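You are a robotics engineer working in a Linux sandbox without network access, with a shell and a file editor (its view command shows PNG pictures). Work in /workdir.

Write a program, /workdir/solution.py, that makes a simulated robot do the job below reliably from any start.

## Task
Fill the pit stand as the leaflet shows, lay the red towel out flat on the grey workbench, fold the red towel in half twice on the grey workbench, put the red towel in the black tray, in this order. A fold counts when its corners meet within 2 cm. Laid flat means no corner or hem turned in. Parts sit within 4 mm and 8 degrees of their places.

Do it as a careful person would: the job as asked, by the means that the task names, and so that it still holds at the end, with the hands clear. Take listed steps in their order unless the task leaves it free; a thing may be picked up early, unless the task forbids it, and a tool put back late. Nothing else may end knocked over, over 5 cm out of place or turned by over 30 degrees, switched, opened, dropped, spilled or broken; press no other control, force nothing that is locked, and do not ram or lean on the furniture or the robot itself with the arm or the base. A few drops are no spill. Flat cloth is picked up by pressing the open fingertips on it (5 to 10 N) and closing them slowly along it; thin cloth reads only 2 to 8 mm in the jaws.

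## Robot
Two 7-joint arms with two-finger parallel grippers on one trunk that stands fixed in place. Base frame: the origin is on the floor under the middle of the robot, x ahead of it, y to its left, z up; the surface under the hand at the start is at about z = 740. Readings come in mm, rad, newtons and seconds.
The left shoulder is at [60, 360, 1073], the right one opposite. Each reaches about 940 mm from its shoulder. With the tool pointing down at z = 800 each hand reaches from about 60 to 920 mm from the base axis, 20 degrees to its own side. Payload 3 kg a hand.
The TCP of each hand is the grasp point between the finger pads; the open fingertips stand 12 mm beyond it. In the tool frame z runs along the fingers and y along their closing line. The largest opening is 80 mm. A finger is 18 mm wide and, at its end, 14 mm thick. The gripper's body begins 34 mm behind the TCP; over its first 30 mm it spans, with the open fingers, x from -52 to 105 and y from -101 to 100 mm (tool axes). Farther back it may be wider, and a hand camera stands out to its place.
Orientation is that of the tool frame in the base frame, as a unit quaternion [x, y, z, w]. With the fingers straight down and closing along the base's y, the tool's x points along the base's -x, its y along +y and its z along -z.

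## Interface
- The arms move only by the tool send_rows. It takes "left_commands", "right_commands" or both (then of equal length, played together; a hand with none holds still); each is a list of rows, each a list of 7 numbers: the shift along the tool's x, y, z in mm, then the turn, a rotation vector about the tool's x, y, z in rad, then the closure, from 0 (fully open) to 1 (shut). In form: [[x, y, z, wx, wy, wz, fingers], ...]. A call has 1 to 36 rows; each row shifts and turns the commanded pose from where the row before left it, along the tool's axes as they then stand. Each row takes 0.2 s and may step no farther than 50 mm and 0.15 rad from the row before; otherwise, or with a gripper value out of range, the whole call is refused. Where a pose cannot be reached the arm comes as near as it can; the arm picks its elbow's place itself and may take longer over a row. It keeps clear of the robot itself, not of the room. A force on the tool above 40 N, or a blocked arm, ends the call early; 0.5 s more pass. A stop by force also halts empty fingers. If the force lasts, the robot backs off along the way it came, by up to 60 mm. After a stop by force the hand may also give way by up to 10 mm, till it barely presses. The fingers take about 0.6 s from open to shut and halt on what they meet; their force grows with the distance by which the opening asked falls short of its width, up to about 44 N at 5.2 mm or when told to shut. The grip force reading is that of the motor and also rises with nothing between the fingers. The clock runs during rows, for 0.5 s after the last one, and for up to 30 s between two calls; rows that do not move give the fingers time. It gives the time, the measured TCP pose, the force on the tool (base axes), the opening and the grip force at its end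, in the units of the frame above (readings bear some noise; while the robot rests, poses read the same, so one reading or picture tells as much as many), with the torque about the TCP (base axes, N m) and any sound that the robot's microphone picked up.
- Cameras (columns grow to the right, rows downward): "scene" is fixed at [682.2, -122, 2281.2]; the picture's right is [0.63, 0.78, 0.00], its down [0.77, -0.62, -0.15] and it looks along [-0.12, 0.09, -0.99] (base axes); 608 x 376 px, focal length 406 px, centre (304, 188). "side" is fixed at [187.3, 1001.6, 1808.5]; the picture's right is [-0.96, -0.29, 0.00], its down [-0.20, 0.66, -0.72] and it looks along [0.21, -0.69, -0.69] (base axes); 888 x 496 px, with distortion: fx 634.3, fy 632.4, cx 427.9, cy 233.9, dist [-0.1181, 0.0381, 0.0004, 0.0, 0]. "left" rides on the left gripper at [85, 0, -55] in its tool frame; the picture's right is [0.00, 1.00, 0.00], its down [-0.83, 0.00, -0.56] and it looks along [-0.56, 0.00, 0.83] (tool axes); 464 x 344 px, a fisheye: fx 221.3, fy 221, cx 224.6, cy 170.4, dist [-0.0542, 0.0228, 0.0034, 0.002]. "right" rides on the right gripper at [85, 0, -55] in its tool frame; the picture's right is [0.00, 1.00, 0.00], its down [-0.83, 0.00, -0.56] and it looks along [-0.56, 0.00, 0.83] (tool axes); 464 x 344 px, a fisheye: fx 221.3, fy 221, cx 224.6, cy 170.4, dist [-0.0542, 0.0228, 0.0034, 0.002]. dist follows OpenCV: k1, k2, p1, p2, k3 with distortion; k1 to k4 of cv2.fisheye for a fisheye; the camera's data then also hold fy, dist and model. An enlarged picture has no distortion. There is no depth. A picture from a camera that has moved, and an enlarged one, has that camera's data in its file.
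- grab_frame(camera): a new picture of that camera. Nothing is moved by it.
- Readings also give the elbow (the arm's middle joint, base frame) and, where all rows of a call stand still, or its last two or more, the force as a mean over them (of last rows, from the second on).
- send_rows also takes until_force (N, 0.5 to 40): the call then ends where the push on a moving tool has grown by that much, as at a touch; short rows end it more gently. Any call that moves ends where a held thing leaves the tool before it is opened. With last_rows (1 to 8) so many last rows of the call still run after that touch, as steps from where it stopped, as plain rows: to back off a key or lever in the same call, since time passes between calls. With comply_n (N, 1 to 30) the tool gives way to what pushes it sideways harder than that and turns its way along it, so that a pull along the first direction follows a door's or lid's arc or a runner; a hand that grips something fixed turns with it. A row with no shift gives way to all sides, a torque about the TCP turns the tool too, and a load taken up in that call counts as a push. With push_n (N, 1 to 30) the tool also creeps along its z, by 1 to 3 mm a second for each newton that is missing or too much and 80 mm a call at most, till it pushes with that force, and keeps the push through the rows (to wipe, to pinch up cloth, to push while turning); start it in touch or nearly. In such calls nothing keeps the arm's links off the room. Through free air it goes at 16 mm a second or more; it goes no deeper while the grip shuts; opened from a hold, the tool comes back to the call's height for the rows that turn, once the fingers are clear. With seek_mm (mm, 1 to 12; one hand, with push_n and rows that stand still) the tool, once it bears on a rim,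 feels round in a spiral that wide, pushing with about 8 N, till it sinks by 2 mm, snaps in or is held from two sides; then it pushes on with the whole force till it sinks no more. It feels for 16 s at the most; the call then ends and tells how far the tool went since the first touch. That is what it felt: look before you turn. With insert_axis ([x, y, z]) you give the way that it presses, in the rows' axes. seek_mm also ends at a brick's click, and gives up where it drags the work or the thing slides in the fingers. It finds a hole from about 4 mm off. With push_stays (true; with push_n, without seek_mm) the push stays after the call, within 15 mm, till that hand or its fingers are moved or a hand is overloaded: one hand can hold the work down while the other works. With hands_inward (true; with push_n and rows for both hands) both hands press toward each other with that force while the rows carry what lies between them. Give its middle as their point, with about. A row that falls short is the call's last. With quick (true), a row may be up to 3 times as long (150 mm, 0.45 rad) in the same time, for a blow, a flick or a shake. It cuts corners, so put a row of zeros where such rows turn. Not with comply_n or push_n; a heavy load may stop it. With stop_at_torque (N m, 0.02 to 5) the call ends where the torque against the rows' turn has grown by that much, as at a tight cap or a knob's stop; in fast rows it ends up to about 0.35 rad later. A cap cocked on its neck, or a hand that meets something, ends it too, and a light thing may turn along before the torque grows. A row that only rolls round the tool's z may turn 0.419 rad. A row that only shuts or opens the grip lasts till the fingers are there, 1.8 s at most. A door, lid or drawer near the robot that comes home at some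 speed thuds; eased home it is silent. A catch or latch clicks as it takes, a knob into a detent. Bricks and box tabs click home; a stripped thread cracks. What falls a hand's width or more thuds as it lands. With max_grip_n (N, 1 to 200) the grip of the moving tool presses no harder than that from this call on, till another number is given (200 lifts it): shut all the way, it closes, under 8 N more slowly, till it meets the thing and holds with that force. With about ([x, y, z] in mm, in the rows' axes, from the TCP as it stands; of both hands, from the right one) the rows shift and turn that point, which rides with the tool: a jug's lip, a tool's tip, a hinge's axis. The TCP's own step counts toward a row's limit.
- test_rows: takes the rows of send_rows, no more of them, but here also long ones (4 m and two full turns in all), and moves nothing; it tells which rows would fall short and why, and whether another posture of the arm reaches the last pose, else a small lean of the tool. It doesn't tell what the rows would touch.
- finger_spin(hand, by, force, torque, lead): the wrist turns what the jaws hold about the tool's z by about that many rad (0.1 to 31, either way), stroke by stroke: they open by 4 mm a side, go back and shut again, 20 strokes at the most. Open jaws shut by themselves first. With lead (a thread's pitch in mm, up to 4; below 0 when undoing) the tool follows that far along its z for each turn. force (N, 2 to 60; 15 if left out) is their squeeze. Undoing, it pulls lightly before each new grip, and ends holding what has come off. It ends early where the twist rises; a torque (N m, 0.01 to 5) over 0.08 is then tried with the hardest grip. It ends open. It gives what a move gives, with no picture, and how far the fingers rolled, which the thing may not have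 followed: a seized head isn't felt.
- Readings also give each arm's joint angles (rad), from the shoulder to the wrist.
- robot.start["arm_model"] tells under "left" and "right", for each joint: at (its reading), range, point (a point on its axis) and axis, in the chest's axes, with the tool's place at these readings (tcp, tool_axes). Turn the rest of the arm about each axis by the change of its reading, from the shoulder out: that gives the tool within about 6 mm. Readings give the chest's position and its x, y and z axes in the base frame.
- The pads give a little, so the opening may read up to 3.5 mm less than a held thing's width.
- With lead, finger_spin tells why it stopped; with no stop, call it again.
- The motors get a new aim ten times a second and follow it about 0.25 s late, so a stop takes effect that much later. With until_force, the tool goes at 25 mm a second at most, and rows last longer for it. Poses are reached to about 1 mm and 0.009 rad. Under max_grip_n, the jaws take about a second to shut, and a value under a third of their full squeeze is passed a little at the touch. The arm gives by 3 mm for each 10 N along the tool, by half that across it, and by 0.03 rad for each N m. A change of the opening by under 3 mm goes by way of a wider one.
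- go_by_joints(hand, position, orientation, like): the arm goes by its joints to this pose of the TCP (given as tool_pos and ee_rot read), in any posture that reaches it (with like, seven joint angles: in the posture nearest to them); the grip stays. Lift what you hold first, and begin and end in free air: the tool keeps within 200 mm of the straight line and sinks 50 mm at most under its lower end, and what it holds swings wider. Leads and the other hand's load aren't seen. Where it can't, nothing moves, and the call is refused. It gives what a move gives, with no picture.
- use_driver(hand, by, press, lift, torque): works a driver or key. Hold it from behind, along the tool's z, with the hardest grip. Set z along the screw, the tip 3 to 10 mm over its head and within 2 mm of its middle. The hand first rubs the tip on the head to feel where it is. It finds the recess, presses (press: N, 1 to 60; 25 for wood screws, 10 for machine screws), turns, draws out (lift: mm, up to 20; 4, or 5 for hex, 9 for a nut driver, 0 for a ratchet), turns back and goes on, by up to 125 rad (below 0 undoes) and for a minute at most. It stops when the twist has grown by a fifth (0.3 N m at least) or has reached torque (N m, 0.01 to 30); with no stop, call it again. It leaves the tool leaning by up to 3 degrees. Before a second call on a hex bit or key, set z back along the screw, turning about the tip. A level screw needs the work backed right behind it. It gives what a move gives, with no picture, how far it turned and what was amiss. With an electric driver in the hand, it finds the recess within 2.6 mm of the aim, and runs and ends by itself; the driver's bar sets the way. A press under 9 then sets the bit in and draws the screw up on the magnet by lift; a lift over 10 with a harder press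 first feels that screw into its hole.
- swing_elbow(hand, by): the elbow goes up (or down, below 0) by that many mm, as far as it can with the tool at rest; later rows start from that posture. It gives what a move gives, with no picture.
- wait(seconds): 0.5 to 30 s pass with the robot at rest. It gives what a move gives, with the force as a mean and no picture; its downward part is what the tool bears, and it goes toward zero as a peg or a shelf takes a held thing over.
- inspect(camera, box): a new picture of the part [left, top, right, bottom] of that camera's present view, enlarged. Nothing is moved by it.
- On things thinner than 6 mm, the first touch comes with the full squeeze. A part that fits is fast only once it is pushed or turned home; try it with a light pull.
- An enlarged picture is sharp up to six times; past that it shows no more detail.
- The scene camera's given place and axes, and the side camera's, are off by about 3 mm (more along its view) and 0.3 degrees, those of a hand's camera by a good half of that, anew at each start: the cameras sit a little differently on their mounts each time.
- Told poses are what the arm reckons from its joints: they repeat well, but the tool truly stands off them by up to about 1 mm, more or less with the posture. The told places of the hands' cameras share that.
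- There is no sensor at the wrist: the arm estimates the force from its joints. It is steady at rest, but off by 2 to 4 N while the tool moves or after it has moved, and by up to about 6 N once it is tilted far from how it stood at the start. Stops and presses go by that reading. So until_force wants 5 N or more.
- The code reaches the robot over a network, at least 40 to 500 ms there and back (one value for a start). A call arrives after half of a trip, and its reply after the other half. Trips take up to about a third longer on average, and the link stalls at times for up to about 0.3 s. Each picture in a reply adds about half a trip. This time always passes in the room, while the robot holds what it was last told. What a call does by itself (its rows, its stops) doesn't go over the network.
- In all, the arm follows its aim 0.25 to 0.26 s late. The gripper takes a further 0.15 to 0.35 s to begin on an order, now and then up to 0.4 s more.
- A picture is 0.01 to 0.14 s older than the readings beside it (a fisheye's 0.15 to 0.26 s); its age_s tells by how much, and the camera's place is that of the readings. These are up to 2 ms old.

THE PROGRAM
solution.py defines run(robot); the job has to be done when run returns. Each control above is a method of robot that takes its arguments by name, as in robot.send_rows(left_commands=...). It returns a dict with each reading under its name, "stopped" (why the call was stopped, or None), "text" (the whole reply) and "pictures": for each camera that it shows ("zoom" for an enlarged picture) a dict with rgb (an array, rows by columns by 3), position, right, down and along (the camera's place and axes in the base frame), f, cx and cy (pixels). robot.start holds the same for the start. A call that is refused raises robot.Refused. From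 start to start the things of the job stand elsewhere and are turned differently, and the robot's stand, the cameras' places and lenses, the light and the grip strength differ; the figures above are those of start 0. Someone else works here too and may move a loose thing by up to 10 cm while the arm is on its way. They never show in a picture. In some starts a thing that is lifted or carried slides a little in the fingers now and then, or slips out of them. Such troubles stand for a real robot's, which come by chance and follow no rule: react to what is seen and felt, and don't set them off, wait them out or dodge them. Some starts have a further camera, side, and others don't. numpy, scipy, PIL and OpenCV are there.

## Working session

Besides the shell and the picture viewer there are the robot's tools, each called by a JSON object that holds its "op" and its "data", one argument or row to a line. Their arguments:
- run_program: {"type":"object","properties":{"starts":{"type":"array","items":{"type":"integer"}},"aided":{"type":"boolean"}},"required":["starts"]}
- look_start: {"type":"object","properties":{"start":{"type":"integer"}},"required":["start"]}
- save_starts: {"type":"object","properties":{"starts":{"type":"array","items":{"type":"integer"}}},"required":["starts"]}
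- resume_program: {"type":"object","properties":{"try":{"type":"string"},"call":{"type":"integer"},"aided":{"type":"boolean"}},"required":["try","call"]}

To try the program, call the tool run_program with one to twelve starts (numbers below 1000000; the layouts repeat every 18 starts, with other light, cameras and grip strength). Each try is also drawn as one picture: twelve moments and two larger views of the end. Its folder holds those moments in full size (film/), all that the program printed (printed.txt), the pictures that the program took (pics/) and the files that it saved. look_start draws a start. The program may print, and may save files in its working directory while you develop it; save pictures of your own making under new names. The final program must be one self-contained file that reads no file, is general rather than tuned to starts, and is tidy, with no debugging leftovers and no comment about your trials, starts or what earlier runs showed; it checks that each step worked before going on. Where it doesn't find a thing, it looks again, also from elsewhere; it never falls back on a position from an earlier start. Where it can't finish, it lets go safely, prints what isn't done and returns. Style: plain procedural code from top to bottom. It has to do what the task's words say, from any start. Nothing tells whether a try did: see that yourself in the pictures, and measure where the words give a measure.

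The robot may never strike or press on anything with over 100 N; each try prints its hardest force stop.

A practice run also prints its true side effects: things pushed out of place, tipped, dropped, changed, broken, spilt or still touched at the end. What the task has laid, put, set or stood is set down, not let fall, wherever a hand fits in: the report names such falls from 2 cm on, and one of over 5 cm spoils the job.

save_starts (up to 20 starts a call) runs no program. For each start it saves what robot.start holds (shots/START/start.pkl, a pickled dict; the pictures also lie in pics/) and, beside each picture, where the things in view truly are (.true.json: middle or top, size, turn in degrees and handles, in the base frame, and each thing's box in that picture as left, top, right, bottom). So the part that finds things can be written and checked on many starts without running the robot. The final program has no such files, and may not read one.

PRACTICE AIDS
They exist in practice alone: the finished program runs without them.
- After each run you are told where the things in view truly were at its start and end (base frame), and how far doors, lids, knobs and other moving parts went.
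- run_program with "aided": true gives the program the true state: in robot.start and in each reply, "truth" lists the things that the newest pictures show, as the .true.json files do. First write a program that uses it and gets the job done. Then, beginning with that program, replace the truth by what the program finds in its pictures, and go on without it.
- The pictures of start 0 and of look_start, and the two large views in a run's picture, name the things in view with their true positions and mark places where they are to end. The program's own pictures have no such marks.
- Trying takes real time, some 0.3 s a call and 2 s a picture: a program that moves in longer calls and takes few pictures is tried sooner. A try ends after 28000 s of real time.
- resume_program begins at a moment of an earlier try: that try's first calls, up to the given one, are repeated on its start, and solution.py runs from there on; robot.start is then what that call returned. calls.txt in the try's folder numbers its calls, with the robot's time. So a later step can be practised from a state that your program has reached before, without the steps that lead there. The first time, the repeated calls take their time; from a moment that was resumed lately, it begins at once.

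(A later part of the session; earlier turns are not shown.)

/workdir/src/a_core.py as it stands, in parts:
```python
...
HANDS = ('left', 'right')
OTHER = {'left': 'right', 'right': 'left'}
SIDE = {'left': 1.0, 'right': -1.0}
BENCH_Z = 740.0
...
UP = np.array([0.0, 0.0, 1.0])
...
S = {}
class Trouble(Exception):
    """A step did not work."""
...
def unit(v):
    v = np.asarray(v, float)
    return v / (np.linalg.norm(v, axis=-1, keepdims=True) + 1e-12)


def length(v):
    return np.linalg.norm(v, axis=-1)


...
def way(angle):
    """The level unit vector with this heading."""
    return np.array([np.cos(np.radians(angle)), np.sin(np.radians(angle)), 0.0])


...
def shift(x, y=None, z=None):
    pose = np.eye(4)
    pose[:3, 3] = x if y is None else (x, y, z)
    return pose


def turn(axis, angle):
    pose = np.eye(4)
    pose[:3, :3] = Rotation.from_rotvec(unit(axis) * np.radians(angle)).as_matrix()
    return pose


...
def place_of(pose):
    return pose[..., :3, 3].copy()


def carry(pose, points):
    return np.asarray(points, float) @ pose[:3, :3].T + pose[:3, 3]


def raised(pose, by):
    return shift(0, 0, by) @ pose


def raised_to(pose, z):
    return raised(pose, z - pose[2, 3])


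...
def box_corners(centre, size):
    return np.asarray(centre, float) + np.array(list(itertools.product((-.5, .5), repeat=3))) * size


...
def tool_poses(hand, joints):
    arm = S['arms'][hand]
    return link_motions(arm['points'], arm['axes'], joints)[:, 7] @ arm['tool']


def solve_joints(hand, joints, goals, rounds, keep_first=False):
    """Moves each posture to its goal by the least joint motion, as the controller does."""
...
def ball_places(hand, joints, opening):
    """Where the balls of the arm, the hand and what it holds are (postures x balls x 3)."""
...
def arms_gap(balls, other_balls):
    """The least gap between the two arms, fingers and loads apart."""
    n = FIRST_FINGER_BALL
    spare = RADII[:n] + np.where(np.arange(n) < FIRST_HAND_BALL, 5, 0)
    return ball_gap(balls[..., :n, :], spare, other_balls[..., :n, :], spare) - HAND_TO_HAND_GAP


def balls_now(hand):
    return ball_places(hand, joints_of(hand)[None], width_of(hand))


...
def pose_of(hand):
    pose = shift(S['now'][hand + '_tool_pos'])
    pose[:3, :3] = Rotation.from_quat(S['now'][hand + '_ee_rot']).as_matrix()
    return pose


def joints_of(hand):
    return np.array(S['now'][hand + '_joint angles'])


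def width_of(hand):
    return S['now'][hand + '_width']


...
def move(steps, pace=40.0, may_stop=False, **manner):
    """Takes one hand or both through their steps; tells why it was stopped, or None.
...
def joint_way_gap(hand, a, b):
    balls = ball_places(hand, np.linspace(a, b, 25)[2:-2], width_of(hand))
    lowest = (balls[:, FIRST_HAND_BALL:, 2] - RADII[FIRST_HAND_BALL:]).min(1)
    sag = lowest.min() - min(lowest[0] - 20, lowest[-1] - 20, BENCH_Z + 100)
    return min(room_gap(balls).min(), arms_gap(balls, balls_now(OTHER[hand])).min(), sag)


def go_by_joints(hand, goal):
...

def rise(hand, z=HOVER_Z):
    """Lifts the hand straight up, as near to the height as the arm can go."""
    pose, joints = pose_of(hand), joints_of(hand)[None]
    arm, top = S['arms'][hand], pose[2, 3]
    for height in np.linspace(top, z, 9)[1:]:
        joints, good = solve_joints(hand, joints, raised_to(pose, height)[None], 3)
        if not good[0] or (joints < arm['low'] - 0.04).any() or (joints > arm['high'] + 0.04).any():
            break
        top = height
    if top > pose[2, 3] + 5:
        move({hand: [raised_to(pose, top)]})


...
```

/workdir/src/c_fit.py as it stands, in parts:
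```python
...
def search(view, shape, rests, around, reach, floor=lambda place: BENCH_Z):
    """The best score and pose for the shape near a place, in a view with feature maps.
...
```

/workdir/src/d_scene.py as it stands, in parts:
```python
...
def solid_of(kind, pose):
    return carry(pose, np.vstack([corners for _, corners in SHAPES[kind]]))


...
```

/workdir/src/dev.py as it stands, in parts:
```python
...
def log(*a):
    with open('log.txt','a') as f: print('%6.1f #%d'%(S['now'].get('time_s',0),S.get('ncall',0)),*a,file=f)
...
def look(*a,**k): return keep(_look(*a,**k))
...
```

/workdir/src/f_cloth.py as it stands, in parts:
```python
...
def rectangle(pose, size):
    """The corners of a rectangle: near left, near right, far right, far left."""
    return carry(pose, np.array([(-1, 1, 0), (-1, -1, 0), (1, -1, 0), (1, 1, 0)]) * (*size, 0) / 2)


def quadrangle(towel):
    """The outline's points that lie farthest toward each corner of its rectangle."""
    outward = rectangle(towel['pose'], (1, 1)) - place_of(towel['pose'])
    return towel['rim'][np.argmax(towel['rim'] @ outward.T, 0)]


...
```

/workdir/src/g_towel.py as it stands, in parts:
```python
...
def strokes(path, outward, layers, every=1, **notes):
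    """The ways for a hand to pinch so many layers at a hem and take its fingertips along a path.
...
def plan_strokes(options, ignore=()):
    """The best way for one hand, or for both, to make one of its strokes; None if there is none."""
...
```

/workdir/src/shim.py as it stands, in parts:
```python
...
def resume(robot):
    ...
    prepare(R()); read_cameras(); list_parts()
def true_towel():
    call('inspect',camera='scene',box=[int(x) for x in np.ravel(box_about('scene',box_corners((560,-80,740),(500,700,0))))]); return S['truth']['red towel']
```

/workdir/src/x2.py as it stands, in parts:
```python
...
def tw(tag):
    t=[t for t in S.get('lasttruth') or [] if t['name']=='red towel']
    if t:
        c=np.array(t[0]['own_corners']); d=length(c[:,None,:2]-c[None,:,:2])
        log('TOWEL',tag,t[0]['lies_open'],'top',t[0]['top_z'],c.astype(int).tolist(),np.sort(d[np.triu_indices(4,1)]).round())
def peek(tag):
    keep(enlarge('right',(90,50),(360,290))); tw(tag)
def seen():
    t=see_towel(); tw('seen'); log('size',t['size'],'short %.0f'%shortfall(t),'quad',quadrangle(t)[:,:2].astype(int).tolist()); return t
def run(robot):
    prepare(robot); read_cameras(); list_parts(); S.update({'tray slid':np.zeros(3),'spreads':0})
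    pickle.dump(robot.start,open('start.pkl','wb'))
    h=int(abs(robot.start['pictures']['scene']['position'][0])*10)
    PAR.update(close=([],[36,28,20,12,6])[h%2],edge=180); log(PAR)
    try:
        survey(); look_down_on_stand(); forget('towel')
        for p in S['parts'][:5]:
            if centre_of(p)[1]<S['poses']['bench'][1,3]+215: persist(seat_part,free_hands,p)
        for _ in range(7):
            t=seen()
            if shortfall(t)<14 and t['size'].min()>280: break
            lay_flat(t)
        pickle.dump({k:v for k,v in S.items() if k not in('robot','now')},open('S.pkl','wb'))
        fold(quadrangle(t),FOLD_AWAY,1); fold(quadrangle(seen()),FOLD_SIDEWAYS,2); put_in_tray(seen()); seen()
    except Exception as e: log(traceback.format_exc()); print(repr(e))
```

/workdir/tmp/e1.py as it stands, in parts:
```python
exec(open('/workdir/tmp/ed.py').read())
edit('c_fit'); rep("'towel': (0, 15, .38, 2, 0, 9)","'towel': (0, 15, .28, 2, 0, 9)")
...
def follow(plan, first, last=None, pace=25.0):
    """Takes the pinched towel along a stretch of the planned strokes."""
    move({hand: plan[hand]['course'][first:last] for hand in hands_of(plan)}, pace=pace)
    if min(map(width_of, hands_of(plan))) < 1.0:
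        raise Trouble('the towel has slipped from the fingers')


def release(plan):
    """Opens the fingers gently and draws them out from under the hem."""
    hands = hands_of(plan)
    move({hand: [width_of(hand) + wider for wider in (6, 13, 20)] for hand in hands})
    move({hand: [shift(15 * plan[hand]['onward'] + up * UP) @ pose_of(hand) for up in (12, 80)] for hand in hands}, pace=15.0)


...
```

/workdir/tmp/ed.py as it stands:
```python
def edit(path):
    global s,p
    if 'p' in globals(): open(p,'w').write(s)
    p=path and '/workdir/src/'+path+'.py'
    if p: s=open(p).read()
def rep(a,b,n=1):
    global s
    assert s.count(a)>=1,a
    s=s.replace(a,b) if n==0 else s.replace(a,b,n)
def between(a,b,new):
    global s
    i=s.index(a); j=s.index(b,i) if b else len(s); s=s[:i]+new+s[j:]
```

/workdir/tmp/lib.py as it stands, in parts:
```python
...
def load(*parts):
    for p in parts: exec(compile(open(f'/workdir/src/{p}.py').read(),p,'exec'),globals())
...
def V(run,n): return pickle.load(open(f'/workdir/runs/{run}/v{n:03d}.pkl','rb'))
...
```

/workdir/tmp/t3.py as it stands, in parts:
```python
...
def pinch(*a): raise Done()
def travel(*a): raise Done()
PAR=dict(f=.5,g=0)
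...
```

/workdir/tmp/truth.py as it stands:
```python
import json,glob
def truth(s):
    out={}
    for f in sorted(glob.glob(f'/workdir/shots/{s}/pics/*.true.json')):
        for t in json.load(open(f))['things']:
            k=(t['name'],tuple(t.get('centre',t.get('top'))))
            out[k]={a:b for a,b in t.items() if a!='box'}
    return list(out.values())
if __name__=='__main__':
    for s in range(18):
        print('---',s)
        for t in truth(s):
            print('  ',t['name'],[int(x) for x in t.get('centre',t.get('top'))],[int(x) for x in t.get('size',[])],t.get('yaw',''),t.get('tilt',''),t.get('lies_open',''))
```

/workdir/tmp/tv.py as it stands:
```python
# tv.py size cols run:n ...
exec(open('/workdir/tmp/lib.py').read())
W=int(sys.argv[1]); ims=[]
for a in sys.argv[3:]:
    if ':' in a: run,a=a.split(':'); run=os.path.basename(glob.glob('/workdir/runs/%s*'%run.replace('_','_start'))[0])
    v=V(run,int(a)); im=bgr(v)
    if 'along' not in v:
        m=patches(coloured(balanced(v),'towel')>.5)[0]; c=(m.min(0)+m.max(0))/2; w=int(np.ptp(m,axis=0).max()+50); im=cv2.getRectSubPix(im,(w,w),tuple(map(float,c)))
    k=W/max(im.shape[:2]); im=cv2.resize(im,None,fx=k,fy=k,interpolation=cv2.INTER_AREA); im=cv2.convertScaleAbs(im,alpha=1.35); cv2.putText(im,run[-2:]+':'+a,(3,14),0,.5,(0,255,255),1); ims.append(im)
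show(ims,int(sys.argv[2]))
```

```bash
cd /workdir && for s in 20 21 22 23 27 32; do echo == $s; head -1 runs/021_start$s/log.txt; awk '/ follow /{f=1} f' runs/021_start$s/log.txt | grep -E "TOWEL|pinched|follow|size|corner|line .* in (fold|pinch|clear|park|put|run|go_to)" | sed -E 's/array//g; s/np.float[0-9]*//g; s/([0-9]\.[0-9])[0-9]+/\1/g; s/ +/ /g; s/, /,/g; s/File.*line//' | cut -c1-170; done
```

```text
== 20
   0.0 #0 {'close': [], 'edge': 180}
 389.9 #179 follow [('left',(-90,0),([1.,0.,0.])),('right',(90,0),([ 1.,-0.,0.]))] 4.3
 407.6 #185 corner left [-2.7 1. 0. ]
 407.6 #186 corner right [-1. -0.1 0. ]
 411.4 #188 corner left [-0.1 0.7 0. ]
 411.4 #189 corner right [ 0.7 -2.9 0. ]
 417.5 #190 pinched [('left',(755.4),5.1),('right',(755.2),4.1)]
 417.5 #191 TOWEL pinched 0.9 top 759.0 [[406,-222,744],[691,-232,743],[696,67,743],[414,64,747]] [282. 285. 286. 299. 405. 409.]
 421.8 #193 corner left [-14.2 2.6 0. ]
 421.8 #194 corner right [-9.4 1.3 0. ]
 421.8 #195 TOWEL mid 0.5 top 858.0 [[570,-227,845],[691,-230,743],[693,69,743],[575,65,844]] [118. 121. 292. 299. 317. 321.]
 426.7 #197 TOWEL end 0.4 top 770.0 [[658,-228,753],[686,-230,743],[690,68,745],[657,66,757]] [ 28. 33. 294. 297. 298. 298.]
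 455.6 #211 TOWEL seen 0.5 top 767.0 [[695,-228,758],[689,-230,743],[692,68,743],[690,65,767]] [ 4. 6. 293. 295. 296. 298.]
 455.6 #211 size [159.7 300.3] short 5 quad [[542,68],[545,-228],[698,-228],[692,68]]
 455.6 #211 follow [('left',(-90,22),([-0.,1.,0.])),('right',(-90,-16),([-0.,1.,0.]))] 17.4
  2047,in run
  1956,in fold
  1723,in pinch
== 21
   0.0 #0 {'close': [], 'edge': 180}
 264.4 #140 follow [('left',(-90,0),([1.,0.,0.])),('right',(90,-16),([ 1.,-0.,0.]))] 6.8
 280.0 #146 corner left [ 0.1 -5.2 0. ]
 280.0 #147 corner right [-0.6 1.2 0. ]
 283.1 #149 corner left [-2. -5.5 0. ]
 283.1 #150 corner right [-0.3 -1. 0. ]
 288.7 #151 pinched [('left',(755.6),5.3),('right',(759.3),2.4)]
 288.7 #152 TOWEL pinched 0.9 top 759.0 [[593,108,744],[613,-210,745],[336,-216,745],[337,88,749]] [257. 277. 304. 319. 406. 414.]
 292.9 #154 corner left [-16.4 16.9 0. ]
 292.9 #155 corner right [-2. 11.2 0. ]
 292.9 #156 TOWEL mid 0.5 top 852.0 [[591,110,745],[612,-207,745],[490,-214,835],[485,90,840]] [108. 122. 304. 318. 323. 339.]
 297.1 #158 TOWEL end 0.4 top 769.0 [[593,110,743],[612,-207,745],[579,-201,752],[559,106,761]] [ 34. 34. 308. 311. 317. 318.]
 318.7 #174 TOWEL seen 0.5 top 762.0 [[593,110,743],[608,-207,745],[609,-196,751],[606,113,746]] [ 11. 13. 306. 309. 317. 320.]
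 318.7 #174 size [149. 329.3] short 8 quad [[461,108],[474,-208],[608,-208],[607,113]]
 318.7 #174 follow [('left',(-90,16),([-0.,1.,0.])),('right',(90,22),([-0.,1.,0.]))] 14.8
  2047,in run
  1956,in fold
  1723,in pinch
== 22
   0.0 #0 {'close': [], 'edge': 180}
 337.9 #213 follow [('left',(-90,0),([1. ,0.1,0. ])),('right',(90,0),([1.,0.,0.]))] 5.8
 350.6 #219 corner left [-0.8 -3.5 0. ]
 350.6 #220 corner right [ 1. -3.8 0. ]
 352.8 #222 corner left [ 0.3 -1.1 0. ]
 352.8 #223 corner right [-0.2 -2.4 0. ]
 357.5 #224 pinched [('left',(757.6),2.6),('right',(755.0),3.0)]
 357.5 #225 TOWEL pinched 0.8 top 760.0 [[368,-193,755],[607,-198,743],[587,101,743],[351,91,755]] [236. 239. 285. 300. 367. 386.]
 361.0 #227 corner left [ 6.5 -7.9 0. ]
 361.0 #228 corner right [-8.9 -3.9 0. ]
 361.0 #229 TOWEL mid 0.5 top 850.0 [[518,-187,848],[607,-198,743],[587,101,743],[498,102,842]] [ 89. 90. 290. 296. 300. 319.]
 363.9 #231 TOWEL end 0.4 top 770.0 [[599,-186,766],[608,-198,742],[587,100,742],[591,98,763]] [ 4. 15. 284. 286. 296. 299.]
 383.4 #251 TOWEL seen 0.4 top 767.0 [[632,-188,762],[610,-197,743],[580,99,743],[600,99,767]] [ 20. 24. 289. 292. 296. 298.]
 383.4 #251 size [147.8 303.1] short 6 quad [[469,93],[497,-199],[634,-191],[611,102]]
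 383.4 #251 follow [('left',(90,16),([ 0.1,-1. ,0. ])),('right',(-90,22),([ 0.1,-1. ,0. ]))] 15.8
 402.4 #258 corner left [-1.3 -2.1 0. ]
 402.4 #259 corner right [ 1.9 -3.2 0. ]
 404.4 #261 corner left [-0.7 0. 0. ]
 404.4 #262 corner right [2.6 0.6 0. ]
 409.5 #263 pinched [('left',(757.6),10.2),('right',(758.0),10.4)]
 409.5 #264 TOWEL pinched 0.4 top 777.0 [[634,-179,763],[612,-188,743],[581,81,743],[600,87,774]] [ 20. 24. 265. 268. 271. 275.]
 413.1 #266 corner left [12.2 2.6 0. ]
 413.1 #267 corner right [-4.9 7.2 0. ]
 413.1 #268 TOWEL mid 0.2 top 869.0 [[637,-171,762],[615,-180,743],[596,-69,837],[614,-67,868]] [ 18. 24. 107. 110. 113. 113.]
 415.9 #270 TOWEL end 0.2 top 793.0 [[640,-165,755],[613,-179,743],[601,-152,760],[619,-152,790]] [18. 25. 28. 30. 30. 41.]
  2047,in run
 t=see_towel(); tw('seen'); log('size',t['size'],'short %.0f'%shortfall(t),'quad',quadrangle(t)[:,:2].astype(int).tolist()); return t
  1631,in clear_charts
  466,in park
  451,in go_to_one_of
== 23
   0.0 #0 {'close': [], 'edge': 180}
 230.4 #148 follow [('left',(-90,0),([1. ,0.2,0. ])),('right',(90,-8),([1. ,0.1,0. ]))] 6.1
 241.9 #154 corner left [-1.6 -4.3 0. ]
 241.9 #155 corner right [-3. -1.4 0. ]
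 243.9 #157 corner left [-0.3 -4.1 0. ]
 243.9 #158 corner right [ 1.6 -1. 0. ]
 248.5 #159 pinched [('left',(755.2),3.0),('right',(755.9),4.0)]
 248.5 #160 TOWEL pinched 0.9 top 766.0 [[592,93,747],[635,-222,747],[373,-259,746],[331,43,766]] [265. 266. 305. 318. 403. 415.]
 252.0 #162 corner left [-6.6 0.5 0. ]
 252.0 #163 corner right [-11.7 -1.7 0. ]
 252.0 #164 TOWEL mid 0.5 top 858.0 [[592,93,747],[635,-222,747],[524,-235,839],[480,68,858]] [112. 115. 306. 318. 329. 335.]
 254.3 #166 TOWEL end 0.5 top 774.0 [[592,92,747],[626,-224,746],[599,-223,755],[562,83,774]] [ 27. 31. 308. 314. 315. 318.]
 279.6 #183 TOWEL seen 0.5 top 758.0 [[592,92,743],[627,-223,743],[633,-219,753],[592,94,750]] [ 2. 7. 314. 316. 317. 319.]
 279.6 #183 size [153.7 322.2] short 4 quad [[446,71],[492,-237],[636,-217],[593,94]]
 279.6 #183 follow [('left',(90,16),([ 0.1,-1. ,0. ])),('right',(-90,22),([ 0.1,-1. ,0. ]))] 11.2
 296.3 #190 corner left [-0.2 -0.2 0. ]
 296.3 #191 corner right [-1.7 -4.1 0. ]
 298.2 #193 corner left [0.7 0.3 0. ]
 298.2 #194 corner right [ 5.5 -0.2 0. ]
 303.4 #195 pinched [('left',(758.0),3.0),('right',(759.1),4.3)]
 303.4 #196 TOWEL pinched 0.4 top 764.0 [[590,76,741],[638,-207,744],[646,-196,753],[592,73,752]] [ 4. 14. 274. 278. 284. 287.]
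 306.9 #198 corner left [21.4 -3.8 0. ]
 306.9 #199 corner right [ 5.8 17.5 0. ]
 306.9 #200 TOWEL mid 0.3 top 865.0 [[487,-21,747],[640,-206,744],[647,-195,753],[617,-89,852]] [ 13. 110. 119. 147. 236. 240.]
 309.8 #202 TOWEL end 0.2 top 794.0 [[509,-85,783],[640,-206,744],[647,-194,752],[640,-170,767]] [ 14. 25. 36. 156. 176. 178.]
  2047,in run
 t=see_towel(); tw('seen'); log('size',t['size'],'short %.0f'%shortfall(t),'quad',quadrangle(t)[:,:2].astype(int).tolist()); return t
  1631,in clear_charts
  466,in park
  451,in go_to_one_of
== 27
   0.0 #0 {'close': [36, 28, 20, 12, 6], 'edge': 180}
 241.6 #159 follow [('left',(-90,0),([1. ,0.2,0. ])),('right',(90,-8),([1. ,0.2,0. ]))] 6.0
 255.5 #165 corner left [-2.9 -6.7 0. ]
 255.5 #166 corner right [-3.7 3.4 0. ]
 257.8 #168 corner left [37.6 20. 0. ]
  2047,in run
  1956,in fold
  1732,in pinch
 look_at_corner(hand,plan[hand]['corner'])
  1674,in look_at_corner
== 32
   0.0 #0 {'close': [36, 28, 20, 12, 6], 'edge': 180}
 293.0 #145 follow [('left',(-90,0),([1. ,0.1,0. ])),('right',(90,-8),([1. ,0.1,0. ]))] 6.1
 308.1 #151 corner left [-0.7 0.8 0. ]
 308.1 #152 corner right [-1. 0. 0.]
 311.1 #154 corner left [0.5 3.3 0. ]
 311.1 #155 corner right [-0.6 1.8 0. ]
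 322.8 #156 pinched [('left',(755.2),0.0),('right',(756.3),7.4)]
 333.9 #158 pinched [('left',(754.4),6.6)]
 333.9 #159 TOWEL pinched 0.9 top 761.0 [[655,-194,746],[365,-234,761],[315,52,745],[593,97,754]] [282. 290. 293. 298. 402. 420.]
 337.9 #161 corner left [-4.1 -1. 0. ]
 337.9 #162 corner right [-1.7 1.5 0. ]
 337.9 #163 TOWEL mid 0.5 top 860.0 [[654,-194,746],[529,-211,860],[477,76,844],[593,97,754]] [118. 126. 292. 297. 315. 323.]
 342.3 #165 TOWEL end 0.5 top 773.0 [[652,-192,748],[623,-196,771],[568,88,756],[589,98,747]] [ 23. 29. 289. 292. 296. 297.]
 362.6 #181 TOWEL seen 0.5 top 763.0 [[655,-192,744],[652,-192,749],[601,94,762],[592,98,743]] [ 3. 10. 291. 291. 296. 297.]
 362.6 #181 size [160.4 300.7] short 4 quad [[452,74],[500,-217],[653,-189],[603,98]]
 362.6 #181 follow [('left',(90,16),([ 0.2,-1. ,0. ])),('right',(-90,22),([ 0.2,-1. ,0. ]))] 13.8
 382.4 #188 corner left [ 2.4 -1.6 0. ]
 382.4 #189 corner right [-8.7 -0.1 0. ]
 385.2 #191 corner left [-1.6 -0.9 0. ]
 385.2 #192 corner right [6.7 0.3 0. ]
 396.4 #193 pinched [('left',(758.7),6.7),('right',(759.3),8.5)]
 396.4 #194 TOWEL pinched 0.4 top 769.0 [[656,-178,743],[653,-178,749],[599,90,761],[591,82,744]] [ 3. 11. 267. 268. 273. 274.]
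 400.5 #196 corner left [-4.8 15. 0. ]
 400.5 #197 corner right [12.1 23.1 0. ]
 400.5 #198 TOWEL mid 0.2 top 863.0 [[653,-172,743],[651,-172,749],[630,-62,850],[618,-67,834]] [ 2. 13. 110. 111. 112. 112.]
 404.4 #200 TOWEL end 0.2 top 783.0 [[650,-174,743],[647,-174,749],[655,-127,767],[641,-135,756]] [ 3. 16. 39. 40. 47. 48.]
  2047,in run
 t=see_towel(); tw('seen'); log('size',t['size'],'short %.0f'%shortfall(t),'quad',quadrangle(t)[:,:2].astype(int).tolist()); return t
  1631,in clear_charts
  466,in park
  451,in go_to_one_of
```

```bash
cd /workdir && ls runs/021_start32/ | tr '\n' ' ' | cut -c1-400; ls runs/021_start32/film; grep -E "view" runs/021_start32/log.txt | tail -22 | awk '{printf "%s %s %s; ", $2,$4,$5}'; echo; grep -E "view" runs/021_start27/log.txt | tail -4
```

```text
S.pkl calls.txt film film.png log.txt pics printed.txt solution.py start.pkl v001.pkl v002.pkl v003.pkl v004.pkl v005.pkl v006.pkl v007.pkl v008.pkl v009.pkl v010.pkl v011.pkl v012.pkl v013.pkl v014.pkl v015.pkl v016.pkl v017.pkl v018.pkl v019.pkl v020.pkl v021.pkl v022.pkl v023.pkl v024.pkl v025.pkl v026.pkl v027.pkl v028.pkl v029.pkl v030.pkl v031.pkl v032.pkl v033.pkl v034.pkl v035.pkl v036.pkl
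00_0s.png
01_53s.png
02_70s.png
03_89s.png
04_107s.png
05_143s.png
06_179s.png
07_212s.png
08_251s.png
09_300s.png
10_361s.png
11_415s.png
#127 30 right; #145 31 scene; #151 32 left; #152 33 right; #154 34 left; #155 35 right; #159 36 right; #161 37 left; #162 38 right; #163 39 right; #165 40 right; #181 41 scene; #188 42 left; #189 43 right; #191 44 left; #192 45 right; #194 46 right; #196 47 left; #197 48 right; #198 49 right; #200 50 right; view clear_charts(): ; 
 241.6 #159 view 28 scene
 255.5 #165 view 29 left
 255.5 #166 view 30 right
 257.8 #168 view 31 left
```

View /workdir/runs/021_start32/film.png

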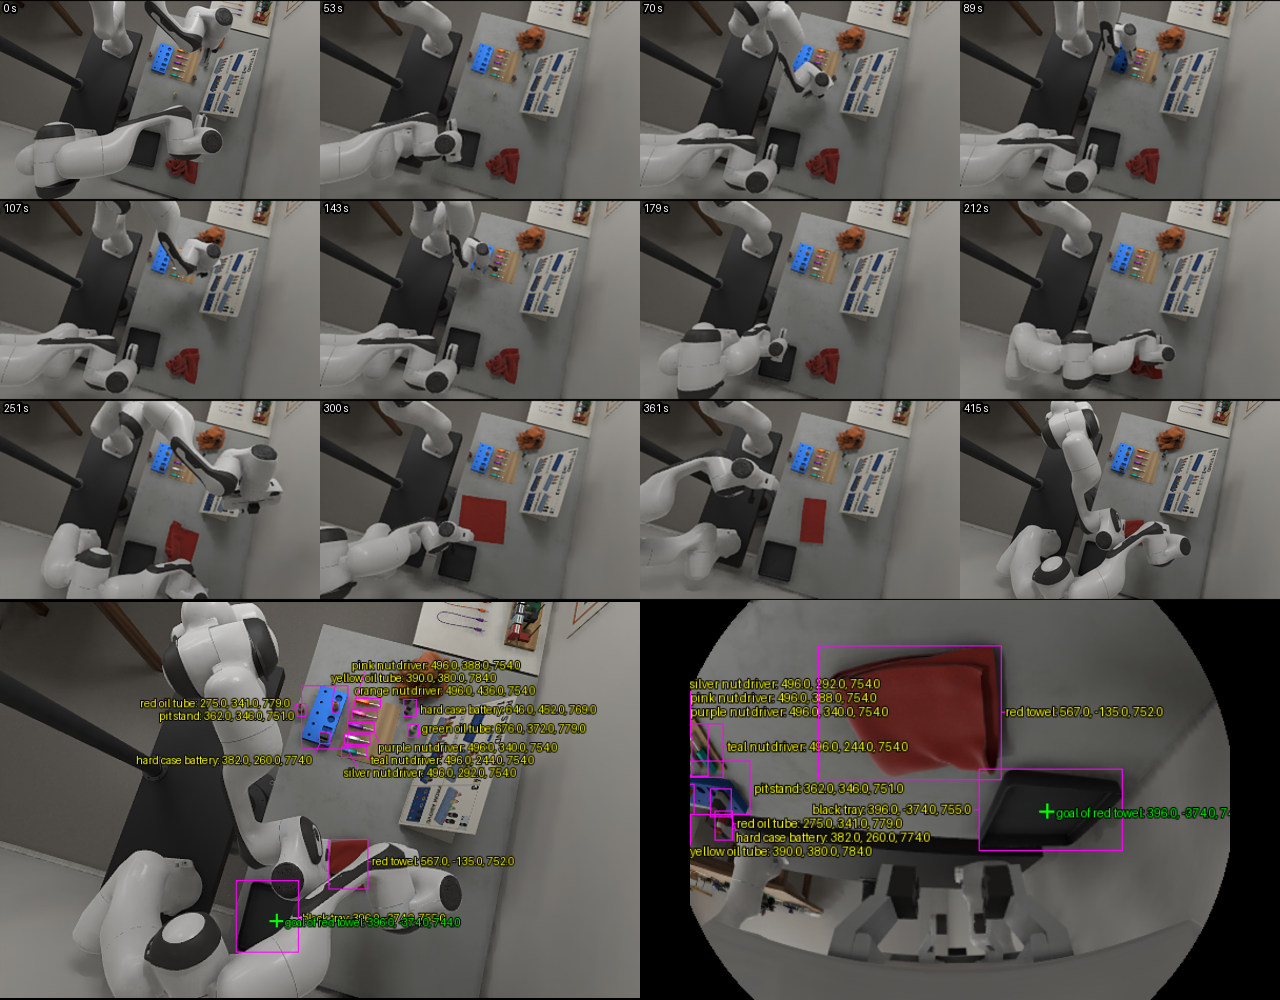

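```bash
cd /workdir && python3 tmp/tv.py 300 5 021_32:41 42 43 44 45 46 47 48 49 50 021_27:28 29 30 31 021_23:41
```

```text
(no output)
```

View /workdir/tmp/a.png

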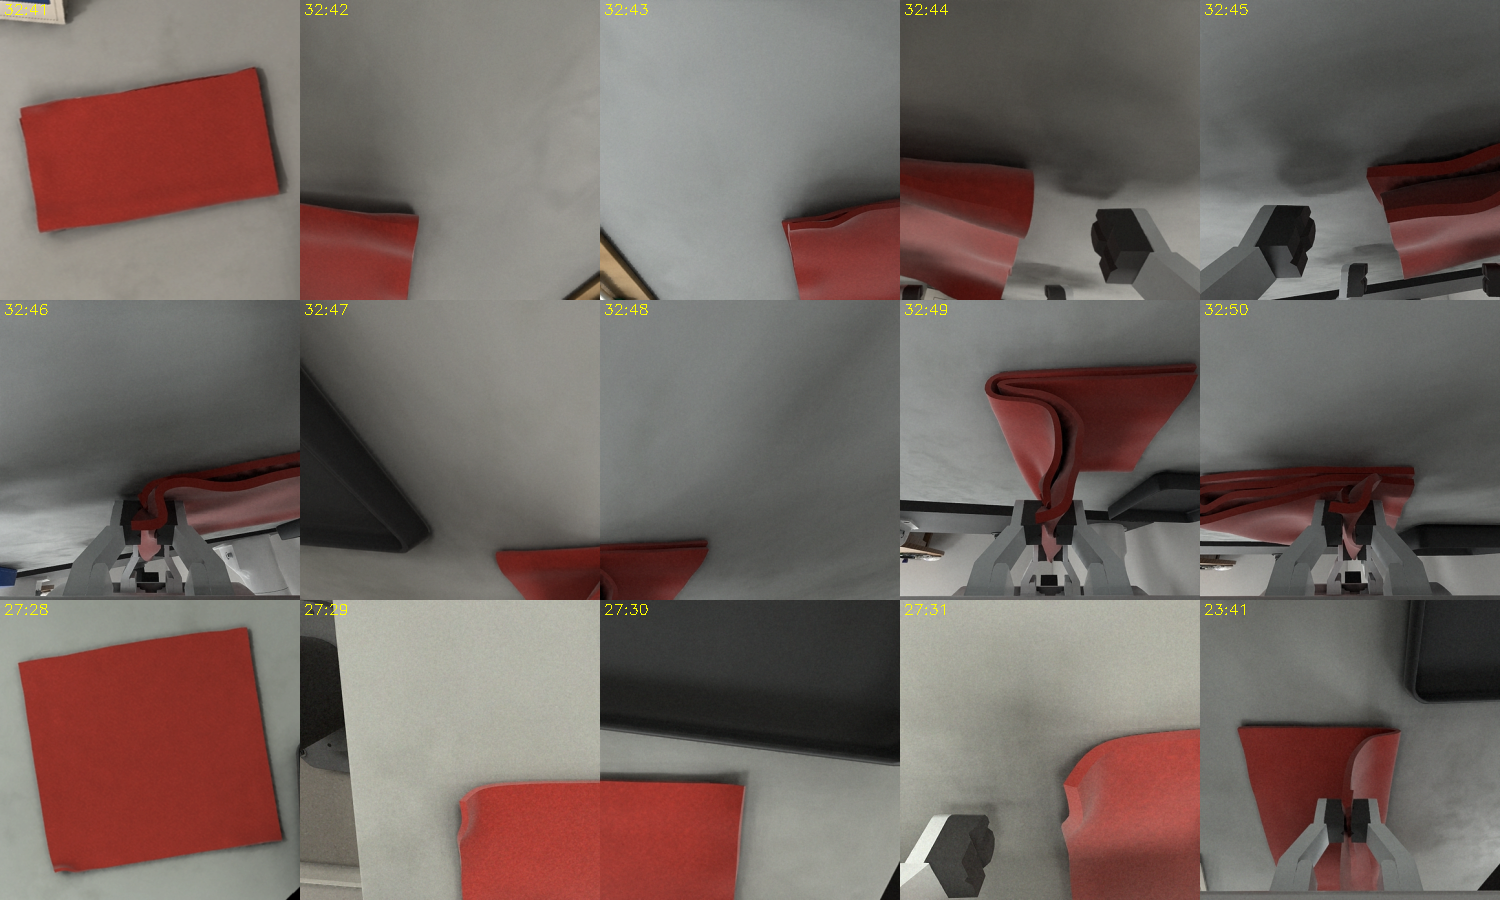

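```bash
cd /workdir && cat > tmp/t5.py <<'E'
exec(open('/workdir/tmp/lib.py').read())
import re
def tip(v,h):
    S['now']=v['now']; return carry(pose_of(h),(0,0,12))
def cor(v): return np.array([t for t in v['truth'] if t['name']=='red towel'][0]['own_corners'])
for run in sorted(glob.glob('/workdir/runs/%s*'%sys.argv[1])):
    run=os.path.basename(run); ev=[]
    for l in open(f'/workdir/runs/{run}/log.txt'):
        m=re.search(r'#\d+ view (\d+)',l)
        if m: n=int(m[1])
        m=re.search(r'TOWEL (\w+)',l)
        if m: ev.append((m[1],n))
    for i,(t,n) in enumerate(ev):
        if t=='pinched' and i+2<len(ev):
            a,b,c,d=[V(run,ev[i+k][1]) for k in (-1,0,1,2)]; e=V(run,ev[i+3][1]) if i+3<len(ev) else None
            for h in HANDS:
                k=length(cor(a)-tip(b,h)).argmin(); g=length(cor(a)-tip(d,h)).argmin(); u=unit((cor(a)[g]-cor(a)[k])*(1,1,0)); w=np.cross(UP,u)*SIDE[h]
                L=(cor(a)[g]-cor(a)[k])@u; F=(cor(b)[g]-tip(b,h))@u; s=(cor(d)[g]-tip(d,h))@u
                print(run[-2:],h[0],'L %.0f z0 %.0f inset %.0f,%.0f drag %.0f arcdrag %.0f g %.0f short %.0f w %.1f'%(L,cor(a)[k][2],(tip(b,h)-cor(a)[k])@u,-(tip(b,h)-cor(a)[k])@w,(cor(a)[g]-cor(b)[g])@u,(cor(b)[g]-cor(d)[g])@u,L-F,s,b['now'][h+'_width']),
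                  'inhand %.0f %.0f %.0f'%tuple((cor(d)[k]-tip(d,h))@np.array([u,w,UP]).T),'pred %.0f'%(L-F-s),'' if e is None else 'err %.0f %.0f %.0f'%tuple((cor(e)[k]-cor(e)[g])@np.array([u,w,UP]).T))
E
python3 tmp/t5.py 021; grep -E "TOWEL seen|size" runs/021_start22/log.txt | cut -c1-170
```

```text
20 l L 309 z0 747 inset 17,16 drag 12 arcdrag 6 g 29 short 32 w 5.1 inhand -1 14 4 pred -3 err -2 -3 24
20 r L 312 z0 743 inset 17,15 drag 10 arcdrag 5 g 27 short 27 w 4.1 inhand -1 14 0 pred 0 err 6 -2 15
21 l L 287 z0 756 inset 17,20 drag 16 arcdrag -0 g 33 short 32 w 5.3 inhand -2 13 5 pred 0 err 13 3 3
21 r L 294 z0 746 inset 16,13 drag 1 arcdrag 1 g 17 short 33 w 2.4 inhand 0 12 -3 pred -16 err 1 -11 6
22 l L 252 z0 751 inset 16,17 drag 0 arcdrag 0 g 17 short -4 w 2.6 inhand -1 17 10 pred 21 err 20 -1 24
22 r L 273 z0 743 inset 20,15 drag 15 arcdrag -1 g 35 short 9 w 3.0 inhand 1 7 13 pred 26 err 22 -8 19
22 l L 298 z0 743 inset 15,93 drag 9 arcdrag 9 g 24 short 23 w 10.2 inhand -5 82 -3 pred 1 
22 r L 292 z0 743 inset 22,11 drag 8 arcdrag 13 g 31 short 13 w 10.4 inhand -6 13 -3 pred 18 
23 l L 291 z0 753 inset 16,20 drag 11 arcdrag 0 g 27 short 31 w 3.0 inhand -0 13 22 pred -4 err 0 2 7
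23 r L 291 z0 743 inset 15,13 drag 12 arcdrag 9 g 27 short 26 w 4.0 inhand -0 13 2 pred 1 err 7 -3 10
23 l L 317 z0 743 inset 23,127 drag 15 arcdrag 1 g 38 short 9 w 3.0 inhand -125 -2 19 pred 29 
23 r L 314 z0 743 inset 21,-20 drag 21 arcdrag 2 g 42 short 24 w 4.3 inhand -102 101 20 pred 18 
32 l L 309 z0 743 inset 19,15 drag 11 arcdrag 4 g 30 short 21 w 6.6 inhand -1 13 3 pred 8 err 8 -5 19
32 r L 311 z0 754 inset 16,16 drag 3 arcdrag 3 g 19 short 30 w 7.4 inhand 0 14 16 pred -10 err -3 -0 5
32 l L 296 z0 743 inset 17,120 drag 14 arcdrag 5 g 30 short 35 w 6.7 inhand -4 126 -9 pred -5 
32 r L 296 z0 743 inset 18,-19 drag 14 arcdrag 5 g 31 short 38 w 8.5 inhand -1 -11 -5 pred -6 
 147.6 #91 TOWEL seen 0.36 top 798.0 [[715, -350, 743], [627, -409, 743], [859, -451, 744], [787, -225, 744]] [106. 144. 176. 236. 237. 244.]
 147.6 #91 size [232.3 227.6] short 77 quad [[708, -276], [633, -420], [855, -449], [786, -226]]
 184.5 #116 TOWEL seen 0.71 top 787.0 [[635, -314, 743], [691, -461, 743], [864, -229, 745], [589, -90, 743]] [157. 229. 244. 289. 308. 385.]
 184.5 #116 size [314.4 285.4] short 87 quad [[588, -90], [576, -313], [692, -458], [862, -229]]
 220.7 #141 TOWEL seen 0.49 top 790.0 [[626, -314, 743], [785, -252, 743], [597, -61, 747], [564, -75, 744]] [ 36. 171. 247. 255. 268. 283.]
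 220.7 #141 size [219.7 304.8] short 53 quad [[563, -75], [620, -348], [782, -253], [675, -84]]
 278.1 #177 TOWEL seen 0.45 top 774.0 [[583, -48, 748], [349, -231, 760], [565, -122, 762], [352, 81, 773]] [ 76. 242. 265. 294. 297. 312.]
 278.1 #177 size [232.3 321.4] short 78 quad [[350, 88], [349, -228], [572, -117], [579, -44]]
 337.9 #213 TOWEL seen 0.9 top 759.0 [[349, -201, 743], [622, -191, 743], [587, 106, 743], [336, 90, 751]] [252. 273. 291. 299. 388. 401.]
 337.9 #213 size [292.6 302.3] short 8 quad [[336, 92], [349, -199], [640, -185], [618, 111]]
 383.4 #251 TOWEL seen 0.46 top 767.0 [[632, -188, 762], [610, -197, 743], [580, 99, 743], [600, 99, 767]] [ 20.  24. 289. 292. 296. 298.]
 383.4 #251 size [147.8 303.1] short 6 quad [[469, 93], [497, -199], [634, -191], [611, 102]]
    t=see_towel(); tw('seen'); log('size',t['size'],'short %.0f'%shortfall(t),'quad',quadrangle(t)[:,:2].astype(int).tolist()); return t
```

```bash
cd /workdir && for s in 20 22; do grep -E "view|TOWEL|drag|spread|pairs" runs/021_start$s/log.txt | awk '/TOWEL/{f=1} f' | awk '{if($3=="view") printf "%s%s ", $4,substr($5,1,1); else if($3=="TOWEL") printf "[%s %s] ",$4,$2; else printf "<%s> ", $3}'; echo; done; tmp/tl 021_start22 XXX | grep -E "pairs|drag|spread|pinched " | head -12
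```

```text
[seen #64] 19r 20r 21s [seen #82] <pairs> <drag> 22r 23r 24s [seen #101] <pairs> <drag> 25r 26r 27s [seen #120] <pairs> <spread> 28l 29r 30l 31r 32s [seen #150] <pairs> <spread> 33l 34r 35l 36r 37s [seen #179] 38l 39r 40l 41r 42r [pinched #191] 43l 44r 45r [mid #195] 46r [end #197] 47s [seen #211] 
[seen #91] <pairs> <drag> 25r 26r 27s [seen #116] <pairs> <drag> 28r 29r 30s [seen #141] <pairs> <spread> 31l 32r 33l 34r 35s [seen #177] <pairs> <spread> 36l 37r 38l 39r 40s [seen #213] 41l 42r 43l 44r 45r [pinched #225] 46l 47r 48r [mid #229] 49r [end #231] 50s [seen #251] 51l 52r 53l 54r 55r [pinched #264] 56l 57r 58r [mid #268] 59r [end #270] <in> 
 147.6 #91 pairs [(([ 785.1,-225.7]),([ 855.9,-450. ]),(0.7),(1.1)),(([ 785.1,-225.7]),([ 625.1,-404.9]),(0.7),(4.2))]
 147.6 #91 drag ['right'] [-173.6 135.2 0. ]
 173.1 #99 pinched [('right',(759.2),8.2)]
 184.5 #116 pairs [(([ 862.6,-229.6]),([ 690.3,-458.4]),(0.3),(1.8)),(([587.5,-90.9]),([ 862.6,-229.6]),(2.4),(0.3))]
 184.5 #116 drag ['right'] [-235.3 151.8 0. ]
 208.1 #124 pinched [('right',(755.3),3.4)]
 220.7 #141 pairs [(([564.6,-74.4]),([ 783. ,-250.6]),(2.6),(2.4)),(([ 717.9,-107. ]),([ 783. ,-250.6]),(1.3),(2.4))]
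 220.7 #141 spread (90,0) (-90,0) 6.37
 253.5 #154 pinched [('left',(754.9),7.7),('right',(754.2),4.3)]
 278.1 #177 pairs [(([350.8,88.7]),([581.8,-47.4]),(2.2),(0.8)),(([350.8,88.7]),([ 573.,-117.]),(2.2),(3.7))]
 278.1 #177 spread (90,8) (90,0) 9.35
 306.4 #188 pinched [('left',(758.5),6.2),('right',(759.7),2.7)]
```

```bash
cd /workdir && python3 tmp/tv.py 250 6 021_20:21 24 27 32 37 47 021_22:24 27 30 35 40 50
```

```text
(no output)
```

View /workdir/tmp/a.png

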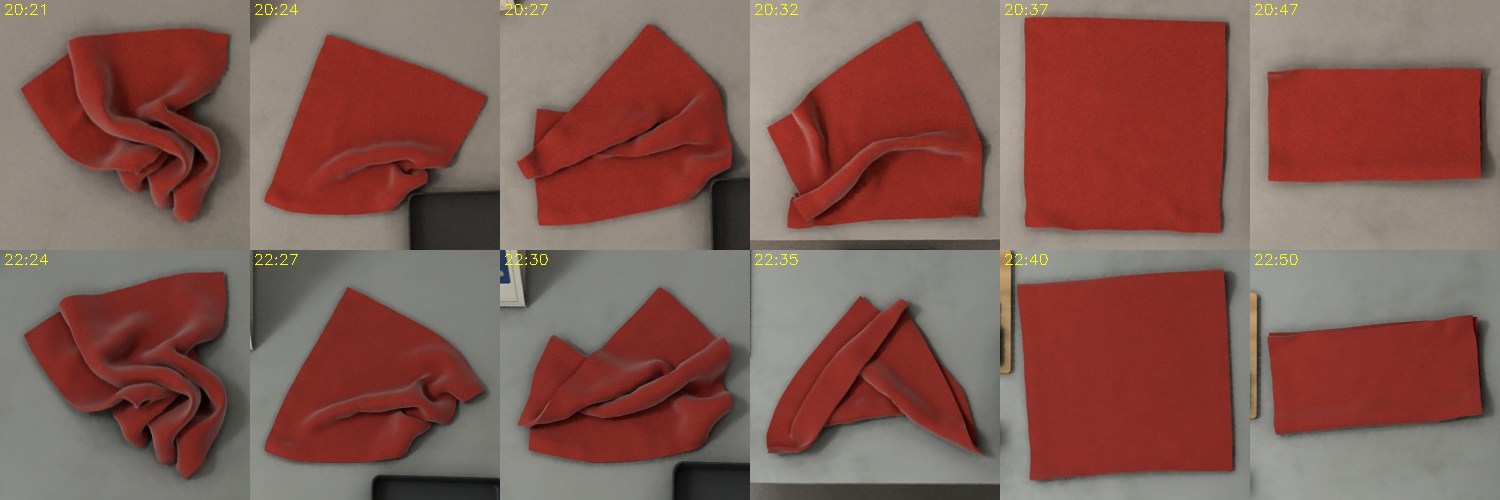

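```bash
cd /workdir
cat runs/020_start21/printed.txt; grep -h -A1 "TOWEL seen" runs/0{19,21}*/log.txt | grep -E -A1 "seen (1.0|0.9)" | grep -oE "seen [0-9.]+|size \[[^]]*\] short [0-9]+" | paste - -; sed -n 178,186p runs/021_start23/calls.txt | cut -c1-150
```

```text
44 1 7 z 760.5 w 8.2 -> 7.9 802.0 [ 26.1 -38.3 -40.1  27.9]
44 10 7 z 758.9 w 3.9 -> 3.9 797.0 [-4.2  0.   0.  24.6]
60 1 7 z 759.0 w 1.0 -> 0.6 777.0 [0.  2.4 2.4 0. ]
60 12 7 z 760.0 w 9.0 -> 8.9 813.0 [ 25.7 -21.9 -22.7  23.3]
76 16 7 z 760.2 w 16.8 -> 0.0 790.0 [-3.7  0.   0.  -9.4]
76 1 7 z 762.9 w 9.7 -> 8.5 809.0 [-3.   0.6 18.1 -4. ]
30 8 7 z 761.0 w 8.0 -> 7.8 806.0 [  0.8  -6.9 -14.7   1.9]
44 10 4 z 760.6 w 4.4 -> 4.2 799.0 [-5.  0.  0. 17.]
60 12 4 z 760.9 w 9.8 -> 9.6 823.0 [  2.  -23.1 -21.    3. ]
44 10 12 z 760.3 w 25.2 -> 7.2 800.0 [14.4  4.3  3.5 12.5]
60 12 12 z 760.2 w 12.1 -> 7.9 803.0 [ -3.7   0.    0.  -25.6]
30 8 12 z 759.5 w 5.0 -> 4.2 796.0 [ 0.8  5.2 10.   9. ]
seen 0.99	size [297.4 319.8] short 10
seen 1.0	size [299.7 320.4] short 6
seen 0.99	size [316.5 301.8] short 8
seen 0.99	size [301.9 321. ] short 6
seen 0.9	size [292.6 302.3] short 8
seen 1.0	size [298.7 319.8] short 7
seen 1.0	size [301.2 320.7] short 7
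seen 1.0	size [322.  299.7] short 10
178 280.3 s inspect
179 280.4 s inspect
180 280.6 s inspect
181 280.7 s inspect
182 280.9 s inspect
183 281.1 s inspect
184 285.0 s go_by_joints
185 286.8 s go_by_joints
186 288.8 s go_by_joints
```

```bash
cd /workdir && cat > /tmp/e.py <<'E'
exec(open('/workdir/tmp/ed.py').read()); edit('a_core')
between('def travel(','def rise(','''def sidestep(hand, joints):
    """The posture itself or, if it is close to the other arm, one with the tool drawn away from that arm."""
    def gap(postures):
        return arms_gap(ball_places(hand, postures, width_of(hand)), balls_now(OTHER[hand]))

    arm, pose = S['arms'][hand], tool_poses(hand, joints[None])[0]
    if gap(joints[None]) > 70:
        return joints
    goals = np.array([shift(140 * way(angle) + up * UP) @ pose for angle in range(0, 360, 30) for up in (0, 70)])
    postures, good = solve_joints(hand, np.tile(joints, (len(goals), 1)), goals, 6)
    postures = postures[good & (postures > arm['low']).all(1) & (postures < arm['high']).all(1)]
    return max(postures, key=lambda p: min(joint_way_gap(hand, joints, p), 15) + gap(p[None]) / 12, default=joints)


def travel(hand, goal):
    """Brings the arm into a posture by a clear way."""
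    stations = [joints_of(hand), goal]
    if joint_way_gap(hand, *stations) < 12:
        first, last = (sidestep(hand, joints) for joints in stations)
        detours = [(first + last) / 2 + [SIDE[hand] * aside, -back, 0, -back * straighten, 0, 0, 0]
                   for back in (0, .2, .4, .7) for aside in (0, -.3, .3, -.6) for straighten in (0, .7, -.7)]
        detours = np.clip(detours, S['arms'][hand]['low'], S['arms'][hand]['high'])
        gaps = [min(joint_way_gap(hand, first, d), joint_way_gap(hand, d, last), 15) for d in detours]
        if max(gaps) < min(joint_way_gap(hand, first, first) - 2, 0):
            raise Trouble(f'the {hand} arm has no clear way')
        stations[1:1] = [first, detours[np.argmax(gaps)] if np.argmax(gaps) else first, last]
    for before, joints in zip(stations, stations[1:]):
        if np.abs(joints - before).max() > 0.01:
            go_by_joints(hand, joints)


''')
edit('shim')
rep("def true_towel","""def restore(run):
    old=pickle.load(open('/workdir/runs/%s/S.pkl'%run,'rb'))
    S.update({k:old[k] for k in ('poses','obstacles','parts','drift','tray slid','spreads','seen by')})
def true_towel""")
edit(None)
E
python3 /tmp/e.py
python3 - <<'E'
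s=open('/workdir/src/x2.py').read(); i=s.index('def run(')
open('/workdir/src/dev.py','a').write(s[:i]); open('/workdir/src/x2.py','w').write(s[i:])
E
cat > src/x3.py <<'E'
def run(robot):
    resume(robot); restore('021_start32')
    try:
        t=seen(); q=quadrangle(t); box=rectangle(t['pose'],t['size']); k=0
        out=unit(box[k]-box[k-2]); diag=length(box[k]-box[k-2]); options=[]
        p=q[k]-22*out+6*UP
        lift=[p,p-15*out+50*UP,p-70*out+130*UP,p-150*out+190*UP,p-170*out+260*UP]
        for quarter in range(4):
            tray=raised_to(S['poses']['tray'],BENCH_Z+4)@turn(UP,90*quarter+45)
            if tray[:3,0]@out<0.1: continue
            lay=carry(tray,[(-150,0,265),(-130,0,225),(-50,0,165),(10,0,105),(50,0,45),(85,0,14)])
            options+=[dict(o,cost=o['cost']-2*tray[:3,0]@out) for o in strokes([*lift,*lay],5*[out]+6*[tray[:3,0]],3,2,onward=tray[:3,0],corner=q[k])]
        plan=plan_strokes({'right':options},['tray']); w=plan['right']; log('follow',w['lean'],w['onward'])
        travel('right',w['joints'][0]); move({'right':[60.,raised(w['course'][0],25)]}); peek('before')
        move({'right':9*[60.]+[48.,36.,24.,12.]+4*[0.]},push_n=8); log('pinched',pose_of('right')[2,3],width_of('right')); peek('pinched')
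        for a,b in ((1,3),(3,5),(5,8),(8,9),(9,11)):
            follow(plan,a,b,15.); peek('at%d'%b); look(S['fixed'][-1],box_corners(place_of(pose_of('right'))-80*UP,(260,260,260)))
        release(plan); rise('right'); look('right',solid_of('tray',S['poses']['tray'])); tw('last')
    except Exception as e: log(traceback.format_exc()); print(repr(e))
E
./mk a_core b_cam c_fit d_scene e_stand f_cloth g_towel dev shim x3; tail -3 runs/021_start32/calls.txt
```

```text
203 412.0 s send_rows
204 413.6 s send_rows
205 414.7 s send_rows
```

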